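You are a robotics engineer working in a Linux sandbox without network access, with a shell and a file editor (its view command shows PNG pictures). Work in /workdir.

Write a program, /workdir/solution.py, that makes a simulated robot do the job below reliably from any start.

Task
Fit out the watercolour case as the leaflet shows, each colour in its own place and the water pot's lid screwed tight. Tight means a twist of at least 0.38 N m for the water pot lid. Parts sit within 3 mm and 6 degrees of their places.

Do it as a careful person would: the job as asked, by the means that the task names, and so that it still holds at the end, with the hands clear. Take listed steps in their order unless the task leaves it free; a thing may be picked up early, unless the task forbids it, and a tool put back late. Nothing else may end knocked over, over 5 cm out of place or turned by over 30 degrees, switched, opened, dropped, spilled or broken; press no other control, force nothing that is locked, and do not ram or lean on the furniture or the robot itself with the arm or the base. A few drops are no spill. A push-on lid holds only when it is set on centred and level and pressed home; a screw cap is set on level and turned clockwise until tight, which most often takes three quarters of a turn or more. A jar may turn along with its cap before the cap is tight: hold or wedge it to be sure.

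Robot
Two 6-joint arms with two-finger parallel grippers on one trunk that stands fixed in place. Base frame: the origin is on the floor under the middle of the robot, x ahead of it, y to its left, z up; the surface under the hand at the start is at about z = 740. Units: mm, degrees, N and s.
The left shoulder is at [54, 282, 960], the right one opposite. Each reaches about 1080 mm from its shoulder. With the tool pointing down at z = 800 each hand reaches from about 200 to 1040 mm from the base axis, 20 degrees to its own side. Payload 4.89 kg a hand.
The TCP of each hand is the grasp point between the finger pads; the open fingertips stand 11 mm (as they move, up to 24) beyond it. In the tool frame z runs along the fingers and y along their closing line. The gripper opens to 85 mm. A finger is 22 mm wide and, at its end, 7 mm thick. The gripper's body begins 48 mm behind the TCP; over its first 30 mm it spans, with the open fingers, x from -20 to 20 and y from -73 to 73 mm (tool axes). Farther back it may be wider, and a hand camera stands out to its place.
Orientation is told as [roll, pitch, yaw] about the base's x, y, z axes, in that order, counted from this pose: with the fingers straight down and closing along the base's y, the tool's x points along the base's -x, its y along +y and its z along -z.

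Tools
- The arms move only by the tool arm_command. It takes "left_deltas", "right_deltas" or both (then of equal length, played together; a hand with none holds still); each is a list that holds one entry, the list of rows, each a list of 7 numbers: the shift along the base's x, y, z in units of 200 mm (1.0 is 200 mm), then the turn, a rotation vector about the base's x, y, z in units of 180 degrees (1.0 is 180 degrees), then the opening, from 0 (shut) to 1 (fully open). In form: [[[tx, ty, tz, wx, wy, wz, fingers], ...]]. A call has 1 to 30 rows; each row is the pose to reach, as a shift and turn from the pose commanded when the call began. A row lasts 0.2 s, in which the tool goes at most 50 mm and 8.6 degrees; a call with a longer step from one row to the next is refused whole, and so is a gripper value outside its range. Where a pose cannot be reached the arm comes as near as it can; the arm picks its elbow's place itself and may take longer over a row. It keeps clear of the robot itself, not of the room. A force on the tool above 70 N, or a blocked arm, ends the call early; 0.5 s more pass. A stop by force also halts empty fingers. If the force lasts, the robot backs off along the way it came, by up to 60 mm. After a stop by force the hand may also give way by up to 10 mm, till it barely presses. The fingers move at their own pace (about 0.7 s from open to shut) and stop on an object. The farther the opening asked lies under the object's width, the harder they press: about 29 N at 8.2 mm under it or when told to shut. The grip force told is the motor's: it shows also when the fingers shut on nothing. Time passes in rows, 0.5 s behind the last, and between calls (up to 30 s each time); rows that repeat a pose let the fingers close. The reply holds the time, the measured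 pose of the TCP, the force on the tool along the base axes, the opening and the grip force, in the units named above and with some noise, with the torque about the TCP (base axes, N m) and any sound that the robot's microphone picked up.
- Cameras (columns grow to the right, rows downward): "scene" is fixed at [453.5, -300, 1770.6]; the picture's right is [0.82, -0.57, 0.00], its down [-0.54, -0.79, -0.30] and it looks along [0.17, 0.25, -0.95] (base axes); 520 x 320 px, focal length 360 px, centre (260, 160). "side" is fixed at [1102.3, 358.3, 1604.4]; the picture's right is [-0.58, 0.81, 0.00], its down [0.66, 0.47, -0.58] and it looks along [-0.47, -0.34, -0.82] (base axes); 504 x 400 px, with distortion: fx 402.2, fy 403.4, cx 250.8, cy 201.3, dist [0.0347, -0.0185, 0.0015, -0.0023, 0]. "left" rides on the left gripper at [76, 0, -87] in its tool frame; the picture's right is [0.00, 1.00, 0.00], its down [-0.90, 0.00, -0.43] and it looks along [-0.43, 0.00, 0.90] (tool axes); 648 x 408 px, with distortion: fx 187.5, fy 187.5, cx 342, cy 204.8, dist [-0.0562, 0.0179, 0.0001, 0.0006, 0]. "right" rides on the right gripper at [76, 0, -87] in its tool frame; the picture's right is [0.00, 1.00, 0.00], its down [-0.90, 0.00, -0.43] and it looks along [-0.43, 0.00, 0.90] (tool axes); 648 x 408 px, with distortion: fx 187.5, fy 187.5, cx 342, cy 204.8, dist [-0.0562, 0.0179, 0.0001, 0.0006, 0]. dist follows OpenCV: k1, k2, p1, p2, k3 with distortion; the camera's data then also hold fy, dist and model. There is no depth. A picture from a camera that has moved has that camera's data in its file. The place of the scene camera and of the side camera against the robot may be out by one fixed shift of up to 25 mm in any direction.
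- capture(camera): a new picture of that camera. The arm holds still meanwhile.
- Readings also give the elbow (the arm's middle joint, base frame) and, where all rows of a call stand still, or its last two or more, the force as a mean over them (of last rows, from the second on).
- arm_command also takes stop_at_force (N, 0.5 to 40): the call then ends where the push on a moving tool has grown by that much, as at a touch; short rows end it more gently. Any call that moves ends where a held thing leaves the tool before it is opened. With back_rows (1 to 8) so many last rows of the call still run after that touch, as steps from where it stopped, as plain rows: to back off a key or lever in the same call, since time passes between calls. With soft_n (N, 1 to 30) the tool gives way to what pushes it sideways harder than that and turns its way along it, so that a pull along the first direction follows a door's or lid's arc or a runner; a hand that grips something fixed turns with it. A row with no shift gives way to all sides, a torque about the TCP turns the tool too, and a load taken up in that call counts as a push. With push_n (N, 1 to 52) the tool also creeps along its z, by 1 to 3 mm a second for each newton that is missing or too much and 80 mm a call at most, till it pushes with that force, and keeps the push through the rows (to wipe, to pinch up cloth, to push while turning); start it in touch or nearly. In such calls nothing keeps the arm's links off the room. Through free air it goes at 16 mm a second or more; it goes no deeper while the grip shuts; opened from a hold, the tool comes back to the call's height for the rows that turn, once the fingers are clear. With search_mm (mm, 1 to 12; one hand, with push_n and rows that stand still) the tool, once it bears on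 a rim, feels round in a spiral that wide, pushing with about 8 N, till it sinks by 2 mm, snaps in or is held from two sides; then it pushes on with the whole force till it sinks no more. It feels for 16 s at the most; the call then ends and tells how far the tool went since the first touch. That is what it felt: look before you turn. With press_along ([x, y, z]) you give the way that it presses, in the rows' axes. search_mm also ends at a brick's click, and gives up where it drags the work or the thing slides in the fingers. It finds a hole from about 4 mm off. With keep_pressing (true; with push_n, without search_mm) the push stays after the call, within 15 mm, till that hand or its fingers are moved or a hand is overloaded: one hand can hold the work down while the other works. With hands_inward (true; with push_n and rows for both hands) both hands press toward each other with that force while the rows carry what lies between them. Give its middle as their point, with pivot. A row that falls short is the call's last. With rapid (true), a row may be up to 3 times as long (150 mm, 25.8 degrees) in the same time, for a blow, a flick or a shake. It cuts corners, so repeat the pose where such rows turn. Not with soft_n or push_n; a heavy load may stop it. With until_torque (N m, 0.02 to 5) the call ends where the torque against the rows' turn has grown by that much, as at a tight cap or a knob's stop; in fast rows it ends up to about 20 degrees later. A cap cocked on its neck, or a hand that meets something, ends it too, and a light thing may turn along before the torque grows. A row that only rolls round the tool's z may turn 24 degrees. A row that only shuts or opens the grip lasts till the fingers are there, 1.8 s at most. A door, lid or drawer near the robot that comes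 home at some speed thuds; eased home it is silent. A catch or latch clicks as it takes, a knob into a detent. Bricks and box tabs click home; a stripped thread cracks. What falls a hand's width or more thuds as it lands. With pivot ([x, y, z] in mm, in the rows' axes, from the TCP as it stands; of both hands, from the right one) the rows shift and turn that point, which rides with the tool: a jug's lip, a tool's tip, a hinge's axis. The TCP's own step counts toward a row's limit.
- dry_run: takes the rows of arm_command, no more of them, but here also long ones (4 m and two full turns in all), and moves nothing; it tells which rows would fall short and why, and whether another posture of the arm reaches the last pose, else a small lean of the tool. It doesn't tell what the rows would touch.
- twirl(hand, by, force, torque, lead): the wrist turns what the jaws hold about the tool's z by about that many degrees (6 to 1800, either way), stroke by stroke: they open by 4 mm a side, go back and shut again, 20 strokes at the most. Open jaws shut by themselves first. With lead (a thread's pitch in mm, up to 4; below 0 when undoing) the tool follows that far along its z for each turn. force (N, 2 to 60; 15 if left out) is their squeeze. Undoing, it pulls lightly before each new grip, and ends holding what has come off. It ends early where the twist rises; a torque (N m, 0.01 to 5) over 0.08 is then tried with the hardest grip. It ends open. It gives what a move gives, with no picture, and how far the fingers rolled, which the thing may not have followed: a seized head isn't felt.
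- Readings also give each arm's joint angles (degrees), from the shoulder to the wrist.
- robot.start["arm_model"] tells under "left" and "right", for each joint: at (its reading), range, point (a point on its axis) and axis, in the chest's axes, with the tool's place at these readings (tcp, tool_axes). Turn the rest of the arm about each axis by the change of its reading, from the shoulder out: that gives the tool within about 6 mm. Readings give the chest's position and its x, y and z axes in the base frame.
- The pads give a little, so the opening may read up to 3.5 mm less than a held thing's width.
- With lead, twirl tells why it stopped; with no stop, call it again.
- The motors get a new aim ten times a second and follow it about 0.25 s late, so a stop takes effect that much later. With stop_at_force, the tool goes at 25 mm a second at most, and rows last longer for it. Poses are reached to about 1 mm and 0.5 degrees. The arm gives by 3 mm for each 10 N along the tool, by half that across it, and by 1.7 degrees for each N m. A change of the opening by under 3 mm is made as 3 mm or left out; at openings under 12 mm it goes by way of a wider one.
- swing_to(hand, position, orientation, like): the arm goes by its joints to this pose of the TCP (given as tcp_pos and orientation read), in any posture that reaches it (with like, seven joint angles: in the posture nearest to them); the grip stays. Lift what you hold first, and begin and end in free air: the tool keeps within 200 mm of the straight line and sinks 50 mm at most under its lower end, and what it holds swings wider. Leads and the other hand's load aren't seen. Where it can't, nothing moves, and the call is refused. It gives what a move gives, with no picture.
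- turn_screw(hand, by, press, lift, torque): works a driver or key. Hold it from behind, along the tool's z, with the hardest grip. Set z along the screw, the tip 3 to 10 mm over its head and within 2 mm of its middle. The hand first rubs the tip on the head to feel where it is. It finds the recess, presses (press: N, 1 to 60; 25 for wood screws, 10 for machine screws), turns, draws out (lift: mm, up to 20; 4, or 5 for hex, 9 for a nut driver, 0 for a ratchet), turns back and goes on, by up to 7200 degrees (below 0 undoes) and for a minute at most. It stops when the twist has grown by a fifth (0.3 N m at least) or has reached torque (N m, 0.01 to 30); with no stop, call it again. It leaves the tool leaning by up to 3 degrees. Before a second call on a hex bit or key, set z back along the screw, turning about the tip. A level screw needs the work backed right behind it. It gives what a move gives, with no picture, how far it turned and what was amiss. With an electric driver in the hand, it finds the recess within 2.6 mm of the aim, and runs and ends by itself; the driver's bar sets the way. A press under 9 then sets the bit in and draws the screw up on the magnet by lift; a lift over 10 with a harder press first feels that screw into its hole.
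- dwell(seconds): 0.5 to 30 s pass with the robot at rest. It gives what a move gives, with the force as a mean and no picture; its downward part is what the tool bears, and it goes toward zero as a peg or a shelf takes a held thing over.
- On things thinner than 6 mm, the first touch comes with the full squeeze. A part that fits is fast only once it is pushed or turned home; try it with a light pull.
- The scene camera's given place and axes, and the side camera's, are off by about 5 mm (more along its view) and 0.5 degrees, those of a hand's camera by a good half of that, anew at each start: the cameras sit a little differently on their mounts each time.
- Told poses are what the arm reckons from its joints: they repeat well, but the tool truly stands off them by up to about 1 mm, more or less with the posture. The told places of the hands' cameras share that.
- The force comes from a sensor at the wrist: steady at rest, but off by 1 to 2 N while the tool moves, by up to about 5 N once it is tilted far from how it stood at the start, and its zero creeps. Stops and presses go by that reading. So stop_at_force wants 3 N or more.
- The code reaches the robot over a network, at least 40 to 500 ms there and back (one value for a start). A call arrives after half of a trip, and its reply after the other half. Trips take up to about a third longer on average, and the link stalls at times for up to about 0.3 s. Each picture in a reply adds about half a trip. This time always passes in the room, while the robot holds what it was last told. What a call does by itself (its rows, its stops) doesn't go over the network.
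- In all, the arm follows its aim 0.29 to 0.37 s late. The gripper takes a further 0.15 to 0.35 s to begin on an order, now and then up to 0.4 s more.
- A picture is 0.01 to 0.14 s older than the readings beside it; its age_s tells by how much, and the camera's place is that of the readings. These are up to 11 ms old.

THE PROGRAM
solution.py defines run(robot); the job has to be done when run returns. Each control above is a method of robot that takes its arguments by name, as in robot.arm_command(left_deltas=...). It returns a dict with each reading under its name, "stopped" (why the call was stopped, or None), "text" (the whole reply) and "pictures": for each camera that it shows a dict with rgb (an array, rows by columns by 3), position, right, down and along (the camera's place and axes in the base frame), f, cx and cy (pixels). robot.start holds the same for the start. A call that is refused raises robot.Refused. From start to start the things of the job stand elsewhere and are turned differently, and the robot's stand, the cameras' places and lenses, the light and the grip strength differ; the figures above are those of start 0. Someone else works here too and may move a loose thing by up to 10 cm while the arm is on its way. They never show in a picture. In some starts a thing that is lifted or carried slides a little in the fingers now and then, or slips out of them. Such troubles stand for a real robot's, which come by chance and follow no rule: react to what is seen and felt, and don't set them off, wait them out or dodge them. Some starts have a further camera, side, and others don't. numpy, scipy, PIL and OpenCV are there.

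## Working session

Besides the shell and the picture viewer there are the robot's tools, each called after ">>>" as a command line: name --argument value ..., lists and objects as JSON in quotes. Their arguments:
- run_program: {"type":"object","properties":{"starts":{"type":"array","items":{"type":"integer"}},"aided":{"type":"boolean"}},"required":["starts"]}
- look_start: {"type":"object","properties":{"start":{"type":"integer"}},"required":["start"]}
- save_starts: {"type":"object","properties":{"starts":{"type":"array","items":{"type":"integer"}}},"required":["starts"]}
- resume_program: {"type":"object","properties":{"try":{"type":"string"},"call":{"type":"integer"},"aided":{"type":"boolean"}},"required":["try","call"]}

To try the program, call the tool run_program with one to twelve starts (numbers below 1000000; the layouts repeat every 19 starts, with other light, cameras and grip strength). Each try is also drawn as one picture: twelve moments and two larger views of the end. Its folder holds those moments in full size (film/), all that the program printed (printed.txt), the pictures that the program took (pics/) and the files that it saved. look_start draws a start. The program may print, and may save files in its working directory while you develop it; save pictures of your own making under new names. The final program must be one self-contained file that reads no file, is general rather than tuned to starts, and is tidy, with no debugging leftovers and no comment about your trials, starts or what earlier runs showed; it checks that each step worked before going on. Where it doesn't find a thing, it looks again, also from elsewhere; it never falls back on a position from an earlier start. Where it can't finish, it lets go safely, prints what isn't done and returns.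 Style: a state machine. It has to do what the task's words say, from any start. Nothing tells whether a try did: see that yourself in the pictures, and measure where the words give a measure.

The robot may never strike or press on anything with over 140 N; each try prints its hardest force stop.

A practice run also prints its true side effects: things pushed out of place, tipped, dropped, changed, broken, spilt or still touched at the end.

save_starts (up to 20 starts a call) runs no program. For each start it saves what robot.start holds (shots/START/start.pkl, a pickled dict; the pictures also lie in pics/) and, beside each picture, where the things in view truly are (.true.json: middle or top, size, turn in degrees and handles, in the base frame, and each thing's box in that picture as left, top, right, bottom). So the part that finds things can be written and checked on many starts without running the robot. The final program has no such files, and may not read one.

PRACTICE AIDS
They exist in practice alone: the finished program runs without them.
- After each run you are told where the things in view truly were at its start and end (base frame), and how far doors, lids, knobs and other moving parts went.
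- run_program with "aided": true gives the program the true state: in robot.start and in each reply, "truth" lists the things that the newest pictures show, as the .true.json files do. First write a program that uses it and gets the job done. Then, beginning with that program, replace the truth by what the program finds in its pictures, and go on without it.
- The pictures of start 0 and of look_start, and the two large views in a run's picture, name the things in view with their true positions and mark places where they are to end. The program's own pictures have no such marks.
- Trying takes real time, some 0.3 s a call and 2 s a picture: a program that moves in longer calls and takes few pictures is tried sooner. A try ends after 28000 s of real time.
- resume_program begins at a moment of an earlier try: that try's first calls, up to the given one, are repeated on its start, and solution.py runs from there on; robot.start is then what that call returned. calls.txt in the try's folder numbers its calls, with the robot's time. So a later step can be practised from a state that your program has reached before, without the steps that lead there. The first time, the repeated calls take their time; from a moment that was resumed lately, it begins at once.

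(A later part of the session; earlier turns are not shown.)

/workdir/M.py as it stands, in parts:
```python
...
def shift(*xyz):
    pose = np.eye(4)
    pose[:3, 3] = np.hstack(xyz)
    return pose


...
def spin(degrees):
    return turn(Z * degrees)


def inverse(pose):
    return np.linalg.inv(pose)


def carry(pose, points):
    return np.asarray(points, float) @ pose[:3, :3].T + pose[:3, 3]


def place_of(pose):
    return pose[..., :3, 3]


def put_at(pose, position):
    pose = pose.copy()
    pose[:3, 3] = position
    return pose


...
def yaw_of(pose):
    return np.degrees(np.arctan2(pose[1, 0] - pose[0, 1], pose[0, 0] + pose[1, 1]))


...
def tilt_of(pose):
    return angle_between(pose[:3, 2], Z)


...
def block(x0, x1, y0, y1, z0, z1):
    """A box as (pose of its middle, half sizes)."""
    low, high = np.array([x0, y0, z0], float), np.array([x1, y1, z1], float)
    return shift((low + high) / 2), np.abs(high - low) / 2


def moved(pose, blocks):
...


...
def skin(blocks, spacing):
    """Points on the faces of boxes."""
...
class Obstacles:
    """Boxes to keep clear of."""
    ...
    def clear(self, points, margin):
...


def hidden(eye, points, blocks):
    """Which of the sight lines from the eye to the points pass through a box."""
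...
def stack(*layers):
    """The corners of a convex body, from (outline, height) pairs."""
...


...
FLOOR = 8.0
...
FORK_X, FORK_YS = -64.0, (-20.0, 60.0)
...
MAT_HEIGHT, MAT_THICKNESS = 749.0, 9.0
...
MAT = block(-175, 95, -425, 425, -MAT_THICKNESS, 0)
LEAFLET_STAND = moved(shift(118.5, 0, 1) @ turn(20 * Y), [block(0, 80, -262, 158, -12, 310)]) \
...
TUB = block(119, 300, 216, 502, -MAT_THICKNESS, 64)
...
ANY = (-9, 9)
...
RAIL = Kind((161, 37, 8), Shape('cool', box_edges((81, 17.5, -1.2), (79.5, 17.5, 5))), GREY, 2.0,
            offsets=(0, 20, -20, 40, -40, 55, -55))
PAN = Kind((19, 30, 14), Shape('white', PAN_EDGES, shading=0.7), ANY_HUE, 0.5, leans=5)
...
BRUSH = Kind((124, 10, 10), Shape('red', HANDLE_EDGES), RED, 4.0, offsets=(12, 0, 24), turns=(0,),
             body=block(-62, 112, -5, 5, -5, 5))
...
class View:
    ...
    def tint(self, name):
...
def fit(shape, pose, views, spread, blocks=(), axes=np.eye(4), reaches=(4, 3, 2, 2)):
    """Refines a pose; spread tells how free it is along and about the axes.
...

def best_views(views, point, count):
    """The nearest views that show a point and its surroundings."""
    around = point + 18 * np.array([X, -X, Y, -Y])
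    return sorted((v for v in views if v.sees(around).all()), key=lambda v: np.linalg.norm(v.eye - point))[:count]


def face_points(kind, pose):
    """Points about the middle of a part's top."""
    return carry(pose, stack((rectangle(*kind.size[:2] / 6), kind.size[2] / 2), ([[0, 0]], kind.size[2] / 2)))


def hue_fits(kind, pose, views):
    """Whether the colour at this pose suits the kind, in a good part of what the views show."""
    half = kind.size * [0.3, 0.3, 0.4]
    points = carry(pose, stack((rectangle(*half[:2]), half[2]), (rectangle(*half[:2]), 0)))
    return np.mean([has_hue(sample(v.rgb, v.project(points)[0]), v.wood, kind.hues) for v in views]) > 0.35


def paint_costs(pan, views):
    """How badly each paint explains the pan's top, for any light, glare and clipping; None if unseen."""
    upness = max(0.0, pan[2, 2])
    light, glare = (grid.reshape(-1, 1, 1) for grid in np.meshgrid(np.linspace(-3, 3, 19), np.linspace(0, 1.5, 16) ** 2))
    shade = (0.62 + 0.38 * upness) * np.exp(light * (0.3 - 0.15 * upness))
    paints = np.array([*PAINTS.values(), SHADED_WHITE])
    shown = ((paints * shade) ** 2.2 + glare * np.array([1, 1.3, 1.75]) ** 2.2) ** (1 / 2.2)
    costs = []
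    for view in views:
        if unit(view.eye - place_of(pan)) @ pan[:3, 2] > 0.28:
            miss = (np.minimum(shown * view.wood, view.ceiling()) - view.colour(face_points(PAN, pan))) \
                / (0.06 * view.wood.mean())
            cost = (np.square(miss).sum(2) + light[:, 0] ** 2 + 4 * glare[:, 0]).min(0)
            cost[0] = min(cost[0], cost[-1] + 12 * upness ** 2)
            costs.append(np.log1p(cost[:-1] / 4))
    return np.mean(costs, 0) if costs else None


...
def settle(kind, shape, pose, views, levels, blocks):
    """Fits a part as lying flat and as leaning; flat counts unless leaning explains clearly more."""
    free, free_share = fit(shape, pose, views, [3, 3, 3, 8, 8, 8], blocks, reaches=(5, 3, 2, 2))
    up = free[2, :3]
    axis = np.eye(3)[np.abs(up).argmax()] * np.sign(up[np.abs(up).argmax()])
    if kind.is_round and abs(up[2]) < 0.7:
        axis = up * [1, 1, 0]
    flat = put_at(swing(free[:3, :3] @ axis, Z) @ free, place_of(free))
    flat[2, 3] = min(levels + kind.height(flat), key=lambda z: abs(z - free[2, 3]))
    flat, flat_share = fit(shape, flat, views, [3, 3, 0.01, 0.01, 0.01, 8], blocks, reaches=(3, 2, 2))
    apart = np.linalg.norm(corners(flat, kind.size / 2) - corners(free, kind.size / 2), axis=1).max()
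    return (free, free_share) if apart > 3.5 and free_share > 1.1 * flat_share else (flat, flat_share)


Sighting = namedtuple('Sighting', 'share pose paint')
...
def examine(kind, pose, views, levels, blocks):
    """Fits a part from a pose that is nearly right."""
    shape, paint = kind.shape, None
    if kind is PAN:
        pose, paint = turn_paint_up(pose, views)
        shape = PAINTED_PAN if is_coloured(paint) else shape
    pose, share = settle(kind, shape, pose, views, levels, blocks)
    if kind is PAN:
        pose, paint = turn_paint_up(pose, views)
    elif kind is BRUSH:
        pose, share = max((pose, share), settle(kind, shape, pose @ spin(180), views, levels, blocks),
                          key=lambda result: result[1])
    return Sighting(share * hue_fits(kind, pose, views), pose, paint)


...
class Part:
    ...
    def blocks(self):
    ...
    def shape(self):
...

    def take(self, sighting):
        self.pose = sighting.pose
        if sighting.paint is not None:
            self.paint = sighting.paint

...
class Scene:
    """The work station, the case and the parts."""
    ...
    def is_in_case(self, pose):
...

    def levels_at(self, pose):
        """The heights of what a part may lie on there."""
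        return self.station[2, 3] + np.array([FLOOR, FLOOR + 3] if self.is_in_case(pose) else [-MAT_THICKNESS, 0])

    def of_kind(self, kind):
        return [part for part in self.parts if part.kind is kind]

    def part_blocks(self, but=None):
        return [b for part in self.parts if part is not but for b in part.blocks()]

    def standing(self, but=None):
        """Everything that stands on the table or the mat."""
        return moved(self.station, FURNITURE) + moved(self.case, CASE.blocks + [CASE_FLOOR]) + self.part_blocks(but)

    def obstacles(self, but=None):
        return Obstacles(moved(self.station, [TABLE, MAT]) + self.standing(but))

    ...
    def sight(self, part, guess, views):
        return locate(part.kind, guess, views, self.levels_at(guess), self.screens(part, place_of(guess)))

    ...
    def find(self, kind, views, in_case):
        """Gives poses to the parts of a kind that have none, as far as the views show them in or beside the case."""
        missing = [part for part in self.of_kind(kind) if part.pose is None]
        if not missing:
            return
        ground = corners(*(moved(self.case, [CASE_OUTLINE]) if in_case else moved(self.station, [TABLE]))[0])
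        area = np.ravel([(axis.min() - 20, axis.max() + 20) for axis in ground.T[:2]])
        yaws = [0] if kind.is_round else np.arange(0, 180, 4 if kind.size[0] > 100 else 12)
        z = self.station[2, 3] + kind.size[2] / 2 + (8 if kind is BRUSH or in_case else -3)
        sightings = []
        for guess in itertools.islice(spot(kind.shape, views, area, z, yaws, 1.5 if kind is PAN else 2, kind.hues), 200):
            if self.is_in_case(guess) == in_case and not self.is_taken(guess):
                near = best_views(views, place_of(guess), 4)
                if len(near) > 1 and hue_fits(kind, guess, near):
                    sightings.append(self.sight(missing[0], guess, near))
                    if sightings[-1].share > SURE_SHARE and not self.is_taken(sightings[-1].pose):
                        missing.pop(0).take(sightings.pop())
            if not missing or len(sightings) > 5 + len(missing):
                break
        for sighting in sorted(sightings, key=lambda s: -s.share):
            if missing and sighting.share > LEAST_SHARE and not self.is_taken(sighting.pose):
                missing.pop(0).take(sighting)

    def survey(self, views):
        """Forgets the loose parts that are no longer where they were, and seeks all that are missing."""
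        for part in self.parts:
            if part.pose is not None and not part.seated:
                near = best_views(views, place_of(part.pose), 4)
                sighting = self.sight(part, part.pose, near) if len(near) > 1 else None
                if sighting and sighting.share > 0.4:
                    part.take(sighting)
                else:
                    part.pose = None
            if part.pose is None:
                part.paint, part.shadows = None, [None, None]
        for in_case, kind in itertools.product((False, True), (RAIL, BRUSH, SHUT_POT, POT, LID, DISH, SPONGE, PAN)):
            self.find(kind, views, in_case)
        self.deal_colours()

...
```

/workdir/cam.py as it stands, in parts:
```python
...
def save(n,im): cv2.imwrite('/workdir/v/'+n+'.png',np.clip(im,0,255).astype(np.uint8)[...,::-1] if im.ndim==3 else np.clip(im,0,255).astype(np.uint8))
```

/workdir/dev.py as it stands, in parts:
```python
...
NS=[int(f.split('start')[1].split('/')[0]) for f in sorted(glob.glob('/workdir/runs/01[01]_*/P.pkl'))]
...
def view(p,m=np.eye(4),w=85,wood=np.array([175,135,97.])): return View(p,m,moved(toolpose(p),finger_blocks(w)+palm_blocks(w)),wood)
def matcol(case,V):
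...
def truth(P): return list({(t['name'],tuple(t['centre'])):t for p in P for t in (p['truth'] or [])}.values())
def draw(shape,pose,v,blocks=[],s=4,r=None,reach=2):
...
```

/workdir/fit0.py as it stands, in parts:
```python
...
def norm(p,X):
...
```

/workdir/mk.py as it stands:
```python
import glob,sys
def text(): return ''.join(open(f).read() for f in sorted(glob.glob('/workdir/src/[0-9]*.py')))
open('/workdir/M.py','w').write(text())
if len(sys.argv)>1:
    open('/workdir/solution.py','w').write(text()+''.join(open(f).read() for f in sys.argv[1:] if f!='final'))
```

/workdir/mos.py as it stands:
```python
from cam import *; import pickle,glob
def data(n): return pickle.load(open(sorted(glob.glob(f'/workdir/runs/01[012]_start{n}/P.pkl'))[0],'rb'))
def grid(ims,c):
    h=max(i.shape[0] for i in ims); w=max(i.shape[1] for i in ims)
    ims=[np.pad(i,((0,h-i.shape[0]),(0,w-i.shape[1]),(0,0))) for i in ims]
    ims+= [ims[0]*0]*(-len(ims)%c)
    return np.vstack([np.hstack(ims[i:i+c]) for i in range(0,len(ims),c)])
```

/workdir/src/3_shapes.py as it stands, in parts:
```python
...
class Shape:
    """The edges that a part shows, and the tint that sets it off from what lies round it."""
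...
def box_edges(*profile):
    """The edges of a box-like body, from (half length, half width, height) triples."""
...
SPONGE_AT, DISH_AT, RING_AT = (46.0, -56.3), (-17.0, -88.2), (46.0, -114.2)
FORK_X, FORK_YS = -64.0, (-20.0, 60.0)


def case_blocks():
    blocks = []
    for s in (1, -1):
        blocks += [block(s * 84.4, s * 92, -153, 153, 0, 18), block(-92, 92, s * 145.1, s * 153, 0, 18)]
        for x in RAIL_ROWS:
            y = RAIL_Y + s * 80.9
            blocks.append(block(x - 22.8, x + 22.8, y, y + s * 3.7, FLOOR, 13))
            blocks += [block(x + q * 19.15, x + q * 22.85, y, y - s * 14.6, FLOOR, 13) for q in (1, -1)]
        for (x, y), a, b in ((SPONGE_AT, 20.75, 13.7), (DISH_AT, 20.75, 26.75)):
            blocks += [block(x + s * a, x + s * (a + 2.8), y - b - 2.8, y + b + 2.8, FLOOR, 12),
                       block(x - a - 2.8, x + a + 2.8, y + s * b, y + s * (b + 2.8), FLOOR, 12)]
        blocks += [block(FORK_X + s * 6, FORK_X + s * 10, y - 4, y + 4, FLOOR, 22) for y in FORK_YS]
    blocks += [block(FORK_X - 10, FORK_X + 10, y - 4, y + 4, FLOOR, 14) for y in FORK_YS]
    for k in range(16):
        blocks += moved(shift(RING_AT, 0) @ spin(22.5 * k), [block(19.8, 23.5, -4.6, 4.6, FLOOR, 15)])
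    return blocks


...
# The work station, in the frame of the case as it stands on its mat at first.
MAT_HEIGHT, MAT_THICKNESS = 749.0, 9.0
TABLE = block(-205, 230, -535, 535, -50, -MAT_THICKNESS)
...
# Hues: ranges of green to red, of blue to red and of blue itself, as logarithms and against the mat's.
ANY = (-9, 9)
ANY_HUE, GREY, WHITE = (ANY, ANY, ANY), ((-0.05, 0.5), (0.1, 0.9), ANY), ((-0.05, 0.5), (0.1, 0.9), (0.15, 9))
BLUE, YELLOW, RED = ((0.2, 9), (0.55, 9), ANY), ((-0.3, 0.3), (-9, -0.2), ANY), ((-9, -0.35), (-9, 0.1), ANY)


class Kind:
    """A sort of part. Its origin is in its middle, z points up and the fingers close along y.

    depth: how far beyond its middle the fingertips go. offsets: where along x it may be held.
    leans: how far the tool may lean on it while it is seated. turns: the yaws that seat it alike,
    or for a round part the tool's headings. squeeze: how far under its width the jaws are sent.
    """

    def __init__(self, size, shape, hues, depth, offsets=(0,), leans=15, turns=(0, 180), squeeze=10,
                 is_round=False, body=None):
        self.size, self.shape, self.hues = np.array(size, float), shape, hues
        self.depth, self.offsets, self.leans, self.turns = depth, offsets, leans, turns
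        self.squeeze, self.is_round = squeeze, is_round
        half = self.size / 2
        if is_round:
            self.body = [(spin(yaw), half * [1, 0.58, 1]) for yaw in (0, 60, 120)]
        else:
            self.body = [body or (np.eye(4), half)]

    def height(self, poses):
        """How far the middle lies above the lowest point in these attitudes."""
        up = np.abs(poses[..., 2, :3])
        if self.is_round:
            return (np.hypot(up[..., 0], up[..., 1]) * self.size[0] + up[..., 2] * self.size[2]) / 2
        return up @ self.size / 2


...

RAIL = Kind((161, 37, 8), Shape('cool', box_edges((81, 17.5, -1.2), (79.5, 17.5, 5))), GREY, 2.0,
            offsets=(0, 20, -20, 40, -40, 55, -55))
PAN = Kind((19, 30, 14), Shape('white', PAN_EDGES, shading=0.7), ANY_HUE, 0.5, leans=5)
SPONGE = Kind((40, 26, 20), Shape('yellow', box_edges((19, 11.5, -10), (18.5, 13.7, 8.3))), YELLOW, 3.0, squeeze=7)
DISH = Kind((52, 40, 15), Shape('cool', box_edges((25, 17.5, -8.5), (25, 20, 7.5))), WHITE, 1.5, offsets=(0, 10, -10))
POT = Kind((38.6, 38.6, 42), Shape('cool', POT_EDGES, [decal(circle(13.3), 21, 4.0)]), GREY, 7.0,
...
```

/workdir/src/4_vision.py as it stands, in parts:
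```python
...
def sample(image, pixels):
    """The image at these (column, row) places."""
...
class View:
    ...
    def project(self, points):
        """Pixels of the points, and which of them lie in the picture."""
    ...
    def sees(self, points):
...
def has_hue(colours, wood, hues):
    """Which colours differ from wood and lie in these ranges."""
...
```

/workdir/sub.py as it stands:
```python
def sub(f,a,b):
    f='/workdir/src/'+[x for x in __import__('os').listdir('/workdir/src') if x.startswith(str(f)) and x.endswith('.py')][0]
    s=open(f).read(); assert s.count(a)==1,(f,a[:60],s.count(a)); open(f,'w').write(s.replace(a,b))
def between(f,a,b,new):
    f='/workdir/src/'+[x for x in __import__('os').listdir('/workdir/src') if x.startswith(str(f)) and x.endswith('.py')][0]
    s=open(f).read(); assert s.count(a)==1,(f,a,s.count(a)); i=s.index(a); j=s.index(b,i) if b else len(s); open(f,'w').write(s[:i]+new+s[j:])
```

View /workdir/v/a.png

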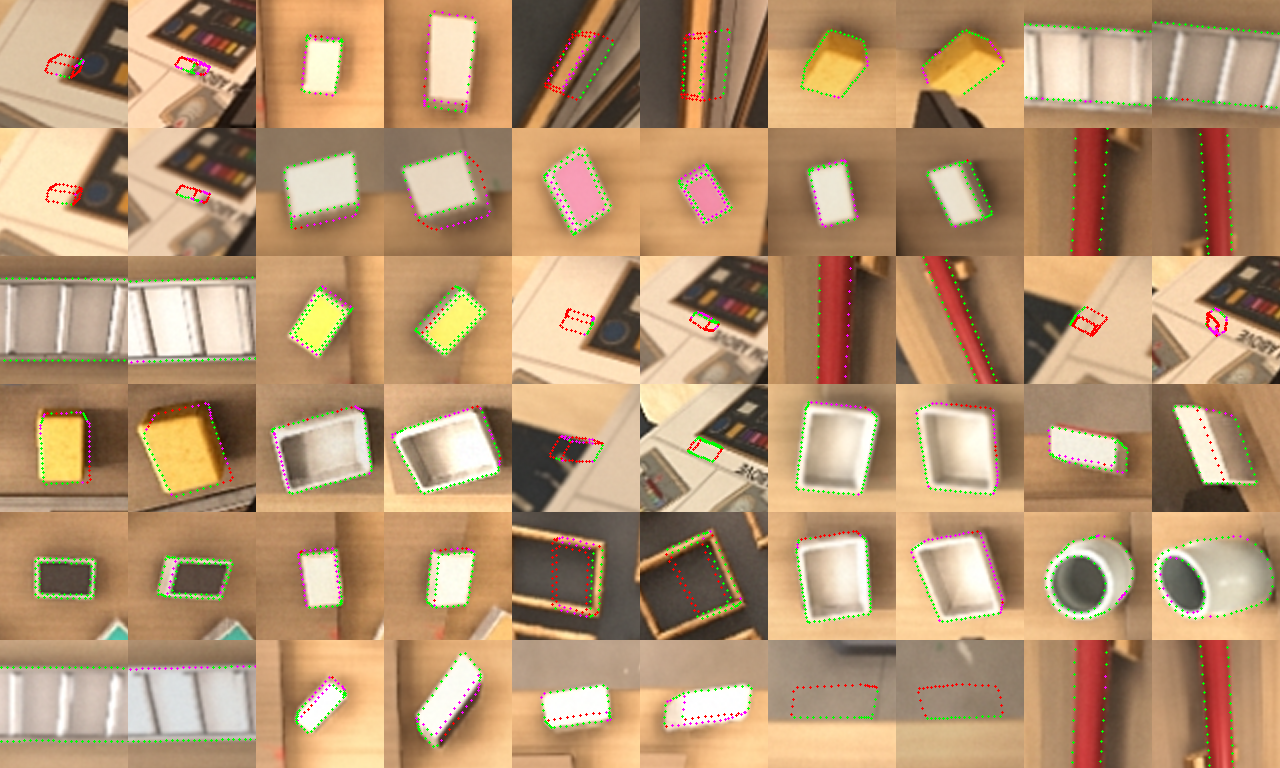

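```bash
cd /workdir && export OMP_NUM_THREADS=1 && python - <<'E'
from sub import *
between(5,'def best_views','def face_points','')
between(6,'    def levels_at','    def of_kind','''    def levels_at(self, pose):
        """The heights of what a part may lie on there."""
        if self.is_in_case(pose):
            return self.station[2, 3] + np.array([FLOOR, FLOOR + 3])
        middle, half = MAT
        beyond = (np.abs(place_of(inverse(self.station @ middle) @ pose)) - half)[:2].max()
        return self.station[2, 3] + np.array([0, -MAT_THICKNESS])[[beyond < 15, beyond > -15]]

    def best_views(self, views, pose, count=4):
        """The nearest views that show a place and its surroundings."""
        around = place_of(pose) + 18 * np.array([X, -X, Y, -Y])
        screens = moved(self.station, LEAFLET_STAND + [TUB])
        showing = (v for v in views if v.sees(around).all() and not hidden(v.eye, place_of(pose)[None], screens)[0])
        return sorted(showing, key=lambda v: np.linalg.norm(v.eye - place_of(pose)))[:count]

''')
sub(6,"near = best_views(views, place_of(guess), 4)","near = self.best_views(views, guess)")
sub(6,"near = best_views(views, place_of(part.pose), 4)","near = self.best_views(views, part.pose)")
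sub(6,'''        blocks = moved(self.station, LEAFLET_STAND + [TUB]) \\
            + [b for part in self.parts if not (part.kind is RAIL and part.seated) for b in part.blocks()]
        x, y, _ = carry(inverse(self.station), place_of(pose))
        return not Obstacles(blocks).clear(place_of(pose), 5) or x < -210 or abs(y) > 540
''','''        blocks = moved(self.station, LEAFLET_STAND + [TUB]) + moved(self.case, CASE_WALLS) \\
            + [b for part in self.parts if not (part.kind is RAIL and part.seated) for b in part.blocks()]
        x, y, _ = carry(inverse(self.station), place_of(pose))
        return not Obstacles(blocks).clear(place_of(pose), 5) or not -210 < x < 200 or abs(y) > 540
''')
sub(3,'''    blocks = []
    for s in (1, -1):
        blocks += [block(s * 84.4, s * 92, -153, 153, 0, 18), block(-92, 92, s * 145.1, s * 153, 0, 18)]
''','''    blocks = list(CASE_WALLS)
    for s in (1, -1):
''')
sub(3,'''FORK_X, FORK_YS = -64.0, (-20.0, 60.0)
''','''FORK_X, FORK_YS = -64.0, (-20.0, 60.0)
CASE_WALLS = [wall for s in (1, -1) for wall in (block(s * 84.4, s * 92, -153, 153, 0, 18),
                                                 block(-92, 92, s * 145.1, s * 153, 0, 18))]
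''')
sub(5,'''    free, free_share = fit(shape, pose, views, [3, 3, 3, 8, 8, 8], blocks, reaches=(5, 3, 2, 2))
''','''    lean = 8 if kind.size[0] < 100 else 1.5
    free, free_share = fit(shape, pose, views, [3, 3, 3, lean, lean, 8], blocks, reaches=(5, 3, 2, 2))
''')
sub(6,"    def take(self, sighting):\n","    def take(self, sighting):\n        self.share = sighting.share\n")
E
cat > t_survey.py <<'E'
from dev import *
import sys
cal=pickle.load(open('cal.pkl','rb')); ims=[]
for n in (NS if len(sys.argv)<2 else eval(sys.argv[1])):
    P=data(n)['P']; T=truth(P); V=[]
    for h in('left','right'):
        case,m=cal[n,h]; W=[view(p,m) for p in P if p['hand']==h and p['tag'] in('survey','cal')]; w=matcol(case,W[:5])
        for v in W: v.wood=w
        V+=W
    t0=time.time(); S=Scene(put_at(case,[*case[:2,3],749.3])); S.survey(V); out='%d %.0fs:'%(n,time.time()-t0); ok=[]
    for p in S.parts:
        if p.pose is None: out+=' MISSING '+p.step.name; continue
        rel=inverse(case)@p.pose; nm=p.step.name; bad=False
        c=[t for t in T if nm.split()[-1] in t['name'].split()[-1:]]
        if c:
            t=min(c,key=lambda t:np.linalg.norm(t['centre']-place_of(p.pose))); e=np.linalg.norm(t['centre']-place_of(p.pose)); tt=t['tilt']; tp=tilt_of(p.pose)
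            if p.kind is PAN and p.paint is None: tt=min(tt,180-tt); tp=min(tp,180-tp)
            if e>2.5 or abs(tt-tp)>7 or (p.paint is not None and nm.split()[0] not in t['name']): out+=' [%s/%s s%.2f e%s tilt %d/%d%s]'%(nm,t['name'].split()[0],p.share,(place_of(p.pose)-t['centre']).round(1),tilt_of(p.pose),t['tilt'],' blank' if p.kind is PAN and p.paint is None else ''); bad=True
        else:
            if tilt_of(p.pose)>1 and p.kind is not BRUSH or p.kind is BRUSH and (abs(yaw_of(rel)+90)>2 or np.linalg.norm(place_of(rel)-[-143.5,22,14])>2.5): out+=' (%s s%.2f %s t%d y%d)'%(nm,p.share,place_of(rel).round(),tilt_of(p.pose),yaw_of(rel)); bad=True
        if bad: ims+=[draw(p.shape(),p.pose,v,r=32,s=2) for v in (S.best_views(V,p.pose,2)*2)[:2]]
        else: ok.append((round(float(p.share),2),nm))
    print(out,'| low',sorted(ok)[:2],flush=True)
if ims: save('a' if len(sys.argv)<3 else sys.argv[2],grid(ims[:80],10))
E
(python t_survey.py "NS[8:]" b > o2.txt &  python t_survey.py "NS[:8]"; wait; cat o2.txt)
```

```text
1 6s: [beige pan/white s0.49 e[  44.7 -162.8   -6.2] tilt 90/0] (sponge s0.70 [ 111. -350.    7.] t19 y-27) | low [(0.56, 'teal pan'), (0.62, 'dish')]
14 8s: [front rail/pan s0.60 e[-0.5 -2.6  0.3] tilt 0/0] [red pan/red s0.55 e[ 0.3  0.  -1. ] tilt 10/180 blank] [pink pan/pink s0.69 e[ 0.1  0.2 -2.6] tilt 1/0] [beige pan/blue s0.40 e[ 107.9 -207.6   -9.5] tilt 93/0] | low [(0.45, 'green pan'), (0.46, 'yellow pan')]
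17 7s: [back rail/pan s0.75 e[ 1.2 -0.3  4.4] tilt 1/0] [yellow pan/yellow s0.59 e[-0.1  0.2 -3.1] tilt 2/0] [beige pan/brown s0.61 e[ 0.1 -0.   0.3] tilt 0/0] [brown pan/black s0.60 e[-0.2 -0.3  0.3] tilt 0/0] [black pan/green s0.35 e[   7.1 -245.8    4.8] tilt 16/0] | low [(0.5, 'orange pan'), (0.54, 'red pan')]
3 6s: | low [(0.53, 'beige pan'), (0.58, 'front rail')]
19 5s: [dish/china s0.68 e[-2.7 -1.1  0.8] tilt 0/0] | low [(0.6, 'teal pan'), (0.61, 'yellow pan')]
21 6s: [dish/china s0.62 e[ 2.2 -1.9  0.8] tilt 0/0] | low [(0.51, 'beige pan'), (0.59, 'red pan')]
23 7s: [red pan/black s0.65 e[-0.  -0.8  0.3] tilt 0/0] [black pan/red s0.41 e[ 229.1 -173.5   11.4] tilt 15/90] [dish/china s0.67 e[ 0.3 -2.4  0.8] tilt 0/0] (water pot s0.73 [   6. -451.   15.] t15 y0) | low [(0.58, 'beige pan'), (0.62, 'brown pan')]
24 7s: [back rail/pan s0.75 e[ 1.3 -0.2  2.5] tilt 3/0] [black pan/teal s0.39 e[ -21.6 -371.3    0.2] tilt 76/23 blank] | low [(0.55, 'beige pan'), (0.56, 'yellow pan')]
25 6s: [beige pan/blue s0.51 e[ 225.4 -209.1   -9.7] tilt 93/0] (lid s0.69 [ 121. -300.    2.] t20 y-29) | low [(0.63, 'orange pan'), (0.64, 'red pan')]
26 6s: (lid s0.71 [ 117. -346.    2.] t9 y3) | low [(0.55, 'white pan'), (0.59, 'beige pan')]
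27 8s: [front rail/pan s0.57 e[ 0.4 12.2  5.9] tilt 2/0] [beige pan/orange s0.39 e[ -43.  -237.     4.3] tilt 8/0] (sponge s0.39 [ 106. -289.   11.] t24 y110) (lid s0.50 [ 129. -360.    3.] t21 y46) | low [(0.52, 'yellow pan'), (0.6, 'red pan')]
28 9s: [beige pan/black s0.48 e[1.  0.1 0.8] tilt 90/90] [black pan/blue s0.35 e[ 193.5 -191.     9.4] tilt 10/0] [dish/china s0.56 e[-0.  -1.3  2.5] tilt 3/0] | low [(0.43, 'pink pan'), (0.51, 'sponge')]
29 6s: | low [(0.65, 'brown pan'), (0.66, 'purple pan')]
32 6s: (sponge s0.80 [ 120. -373.    7.] t27 y108) | low [(0.63, 'red pan'), (0.64, 'beige pan')]
33 7s: [pink pan/pink s0.62 e[ 1.3 -2.6  0.3] tilt 0/0] | low [(0.44, 'green pan'), (0.46, 'red pan')]
36 7s: [dish/china s0.60 e[ 2.1 -1.7  0.8] tilt 0/0] (brush s0.70 [-150.   21.    4.] t0 y-90) | low [(0.38, 'white pan'), (0.45, 'orange pan')]
```

View /workdir/v/a.png

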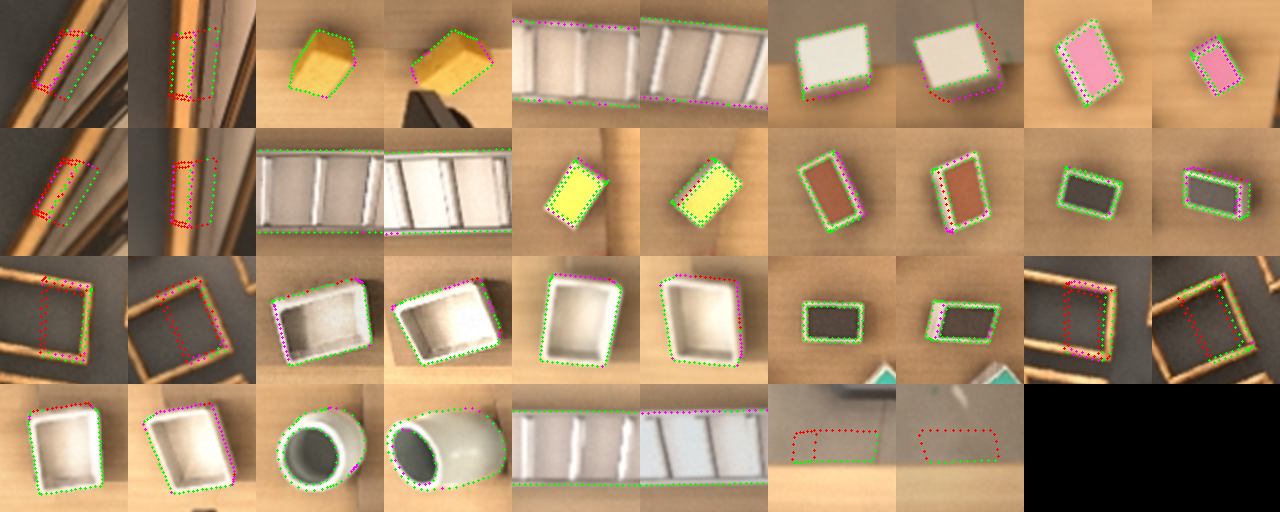

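View /workdir/v/b.png

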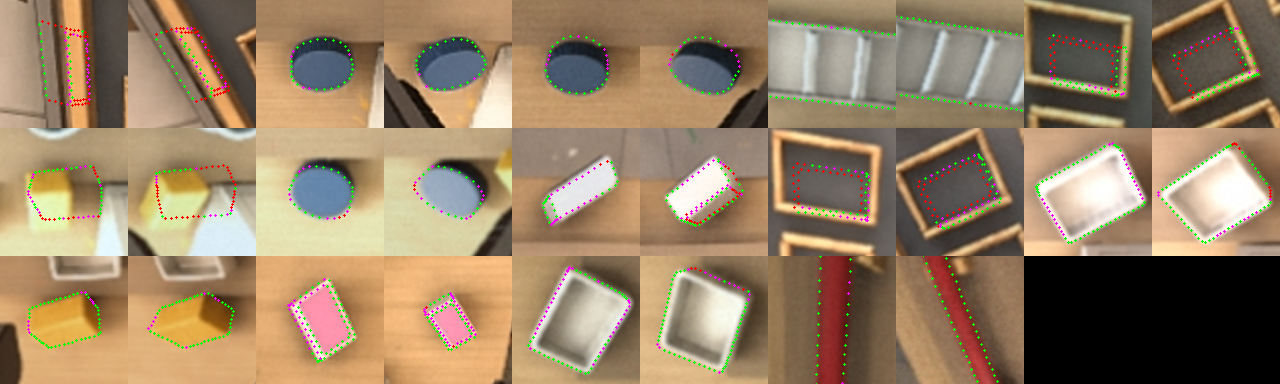

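```bash
cd /workdir && export OMP_NUM_THREADS=1 && python - <<'E'
from sub import *
between(3,'ANY = (-9, 9)','class Kind','''ANY = (-9, 9)
GREY, WHITE = ((-0.05, 0.5), (0.1, 0.9), ANY), ((-0.05, 0.5), (0.1, 0.9), (0.25, 9))
BLUE, YELLOW, RED = ((0.2, 9), (0.55, 9), ANY), ((-0.3, 0.3), (-9, -0.2), ANY), ((-9, -0.35), (-9, 0.1), ANY)


''')
sub(3,'ANY_HUE, 0.5','WHITE, 0.5')
between(5,'def hue_fits','def paint_costs','''def hue_fits(kind, pose, views):
    """Whether most views show the kind's hue on some of the part at this pose."""
    points = carry(pose, skin([(np.eye(4), kind.size / 2 - 1)], kind.size.min() / 3))
    return np.median([has_hue(sample(v.rgb, v.project(points)[0]), v.wood, kind.hues).mean() for v in views]) > 0.1


''')
between(6,'    def levels_at','    def best_views','''    def levels_at(self, kind, pose):
        """The heights of what a part may lie on there."""
        beyond = (np.abs(place_of(inverse(self.station @ MAT[0]) @ pose)) - MAT[1])[:2].max()
        if self.is_in_case(pose):
            levels = [FLOOR, FLOOR + (6 if kind is BRUSH else 3)]
        else:
            levels = [0] * int(beyond < kind.size.max() / 2) + [-MAT_THICKNESS] * int(beyond > -15) \\
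                + [REST_HEIGHT] * (kind is BRUSH)
        return self.station[2, 3] + np.array(levels)

''')
sub(3,'MAT_HEIGHT, MAT_THICKNESS = 749.0, 9.0','MAT_HEIGHT, MAT_THICKNESS, REST_HEIGHT = 749.0, 9.0, 8.7')
sub(6,'self.levels_at(guess)','self.levels_at(part.kind, guess)')
sub(5,'''    return (free, free_share) if apart > 3.5 and free_share > 1.1 * flat_share else (flat, flat_share)''',
'''    leaning = apart > 3.5 and tilt_of(flat @ inverse(free)) > lean * 0.7 and free_share > 1.1 * flat_share
    return (free, free_share) if leaning or free_share > 1.6 * flat_share else (flat, flat_share)''')
E
cat > s11.py <<'E'
from dev import *
import sys
cal=pickle.load(open('cal.pkl','rb')); S={'rail':[],'dish':[]}
for n in NS:
    P=data(n)['P']; case,m=cal[n,'right']; T=truth(P); c=place_of(case); Sc=Scene(case)
    V=[view(p,m) for p in P if p['hand']=='right' and p['tag'] in('survey','cal')]; w=matcol(case,V[:5])
    for v in V: v.wood=w
    off=c-[t for t in T if 'case' in t['name']][0]['centre']; off[2]=0
    for t in T:
        k=t['name'].split()[-1]
        if k in S and t['tilt']<1:
            p=shift(t['centre']+off)@spin(t['yaw']); S[k].append((p,Sc.best_views(V,p,3)))
rng=np.random.default_rng(0)
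def ev(k,sh):
    E=[];s=[]
    for p,W in S[k]:
        for d in([2,2,0],[-2,-2,0]):
            q,a=fit(sh,p@shift(d),W,[3,3,.01,.01,.01,8],reaches=(5,3,2,2)); r=inverse(p)@q; E.append([*r[:2,3],yaw_of(r)]); s.append(a)
    E=np.array(E); return np.mean(s),np.sqrt((E**2).mean(0)),np.abs(E).max(0)
if __name__=='__main__':
  for tint in('cool','white'):
    for shd in(0,.7):
        for nm,pr in dict(a=((25,17.5,-8.5),(25,20,7.5)),b=((26,20,-7.5),(26,20,7.5)),c=((24,18,-7.5),(26,20,7.5)),d=((22,16,-7.5),(26,20,7.5))).items():
            print('dish',tint,shd,nm,*ev('dish',Shape(tint,box_edges(*pr),shading=shd)))
        for nm,pr in dict(a=((81,17.5,-1.2),(79.5,17.5,5)),b=((80.5,18.5,-4),(80.5,18.5,4)),c=((80.5,18,0),(80.5,18,4))).items():
            print('rail',tint,shd,nm,*ev('rail',Shape(tint,box_edges(*pr),shading=shd)))
E
python s11.py
```

```text
dish cool 0 a 0.658675509420773 [1.19 0.75 0.49] [2.08 1.68 1.03]
dish cool 0 b 0.5824625451782486 [1.35 0.71 0.52] [4.98 1.71 0.93]
dish cool 0 c 0.6741005639214631 [0.75 0.7  0.49] [1.43 1.41 0.89]
dish cool 0 d 0.652944695676376 [0.69 0.74 0.4 ] [1.67 1.84 0.73]
rail cool 0 a 0.6914930261256105 [0.64 0.36 0.28] [1.99 0.86 0.7 ]
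rail cool 0 b 0.5684213665079967 [0.55 0.53 0.32] [1.7  1.53 0.77]
rail cool 0 c 0.7375036254493698 [0.67 0.35 0.27] [3.11 0.77 0.66]
dish cool 0.7 a 0.5857892952249372 [0.91 0.72 0.52] [1.49 1.65 1.13]
dish cool 0.7 b 0.5975747663831977 [0.68 0.73 0.46] [1.5  1.86 0.68]
dish cool 0.7 c 0.6646655799069447 [0.59 0.73 0.5 ] [1.32 1.65 1.13]
dish cool 0.7 d 0.6568484681543081 [0.68 0.77 0.46] [1.62 1.92 0.92]
rail cool 0.7 a 0.6111060777676749 [0.82 0.38 0.28] [2.37 0.86 0.71]
rail cool 0.7 b 0.5955252211490579 [0.71 0.37 0.25] [3.76 0.87 0.68]
rail cool 0.7 c 0.7253837342499925 [0.83 0.35 0.28] [3.65 0.74 0.68]
dish white 0 a 0.6568820750894726 [1.27 0.74 0.5 ] [2.09 1.68 1.2 ]
dish white 0 b 0.5842320904862713 [1.34 0.71 0.51] [5.12 1.71 0.91]
dish white 0 c 0.6730415476307209 [0.72 0.69 0.5 ] [1.33 1.43 0.85]
dish white 0 d 0.6522343756356573 [0.63 0.73 0.38] [1.59 1.86 0.74]
rail white 0 a 0.6845070643576268 [0.65 0.36 0.28] [1.96 0.83 0.71]
rail white 0 b 0.5632407109371845 [0.56 0.55 0.32] [1.6  1.55 0.74]
rail white 0 c 0.7275549698853963 [0.59 0.36 0.28] [1.72 0.82 0.66]
dish white 0.7 a 0.5836197426199056 [0.97 0.73 0.56] [1.58 1.68 1.37]
dish white 0.7 b 0.5951931603390993 [0.69 0.73 0.47] [1.57 1.88 0.74]
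dish white 0.7 c 0.6620628694579815 [0.57 0.71 0.48] [1.26 1.66 1.13]
dish white 0.7 d 0.654680498605394 [0.66 0.76 0.44] [1.56 1.94 0.92]
rail white 0.7 a 0.6091021229981366 [0.84 0.38 0.29] [2.34 0.86 0.72]
rail white 0.7 b 0.5879415830644823 [0.73 0.36 0.26] [3.75 0.86 0.64]
rail white 0.7 c 0.7203676780886814 [0.84 0.35 0.29] [3.66 0.74 0.68]
```

```bash
cd /workdir && export OMP_NUM_THREADS=1 && python - <<'E'
from sub import *
sub(3,"Shape('cool', box_edges((81, 17.5, -1.2), (79.5, 17.5, 5)))","Shape('white', box_edges((80.5, 18, 0), (80.5, 18, 4)))")
sub(3,"Shape('cool', box_edges((25, 17.5, -8.5), (25, 20, 7.5))), WHITE, 1.5, offsets","Shape('white', box_edges((24, 18, -7.5), (26, 20, 7.5)), shading=0.7), WHITE, 1.5,\n            offsets")
E
(python t_survey.py "NS[8:]" b > o2.txt &  python t_survey.py "NS[:8]"; wait; cat o2.txt)
```

```text
1 7s: (sponge s0.70 [ 111. -350.    7.] t19 y-27) | low [(0.56, 'teal pan'), (0.62, 'orange pan')]
14 8s: [orange pan/red s0.55 e[ 0.3  0.  -1. ] tilt 10/180 blank] MISSING red pan MISSING pink pan MISSING beige pan MISSING black pan | low [(0.45, 'green pan'), (0.46, 'yellow pan')]
17 7s: MISSING yellow pan [orange pan/green s0.30 e[  86.9 -582.2   -3.3] tilt 25/0] MISSING red pan | low [(0.57, 'purple pan'), (0.6, 'beige pan')]
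3 7s: MISSING orange pan | low [(0.53, 'beige pan'), (0.63, 'red pan')]
19 8s: MISSING teal pan MISSING green pan MISSING black pan [dish/china s0.62 e[-2.8 -1.1  0.8] tilt 0/0] | low [(0.59, 'front rail'), (0.6, 'red pan')]
21 8s: [back rail/pan s0.65 e[ 1.4 -2.2  0.3] tilt 0/0] MISSING yellow pan | low [(0.51, 'beige pan'), (0.59, 'dish')]
23 7s: [front rail/pan s0.74 e[-0.4 -3.5  0.3] tilt 0/0] [green pan/red s0.42 e[ 300.8 -517.1    9. ] tilt 57/90 blank] [beige pan/red s0.40 e[ 371.4 -530.8    4.2] tilt 42/90 blank] (water pot s0.73 [   6. -451.   15.] t15 y0) | low [(0.58, 'red pan'), (0.59, 'pink pan')]
24 9s: [teal pan/teal s0.33 e[ 294.3 -337.6    3. ] tilt 60/23 blank] MISSING green pan MISSING brown pan MISSING black pan | low [(0.55, 'red pan'), (0.56, 'yellow pan')]Traceback (most recent call last):
  File "/workdir/t_survey.py", line 1, in <module>
    from dev import *
  File "/workdir/dev.py", line 4, in <module>
    np.set_printoptions(precision=2,suppress=True,linewidth=160)
    ^^
NameError: name 'np' is not defined
```

```bash
cd /workdir && export OMP_NUM_THREADS=1 && cat > mk.py <<'E'
import glob,sys,os
def text(): return ''.join(open(f).read() for f in sorted(glob.glob('/workdir/src/[0-9]*.py')))
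t='/workdir/.M%d'%os.getpid(); open(t,'w').write(text()); os.replace(t,'/workdir/M.py')
if len(sys.argv)>1:
    open('/workdir/solution.py','w').write(text()+''.join(open(f).read() for f in sys.argv[1:] if f!='final'))
E
python - <<'E'
from sub import *
sub(5,"return Sighting(share * hue_fits(kind, pose, views), pose, paint)","return Sighting(share * (paint is not None or hue_fits(kind, pose, views)), pose, paint)")
sub(6,"if len(near) > 1 and hue_fits(kind, guess, near):","if len(near) > 1 and (kind is PAN or hue_fits(kind, guess, near)):")
E
cat > t0.py <<'E'
from s11 import *
ims=[]
for i in (0,5,10,12,13,20):
    p,W=S['rail'][i]
    for v in W[:2]:
        x,y=np.meshgrid(np.arange(-92,92,.33),np.arange(-25,25,.33)); px=v.project(carry(p,np.stack([x,y,0*x+4],-1)))[0].astype(np.float32)
        a=cv2.remap(v.rgb,px,None,cv2.INTER_CUBIC).clip(0,255)
        r=[a]+[np.dstack([cv2.remap(v.tint(t).astype(np.float32),px,None,cv2.INTER_CUBIC)*1.5+20]*3).clip(0,255) for t in('white','cool')]
        r=[q.copy() for q in r]
        for q in r:
            for u in(-80.5,80.5): q[:15,int((u+92)/.33)]=(0,255,0)
        ims.append(np.hstack(r).astype(np.uint8))
save('a',grid(ims[::2]+ims[1::4],1))
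E
python t0.py
```

```text
(no output)
```

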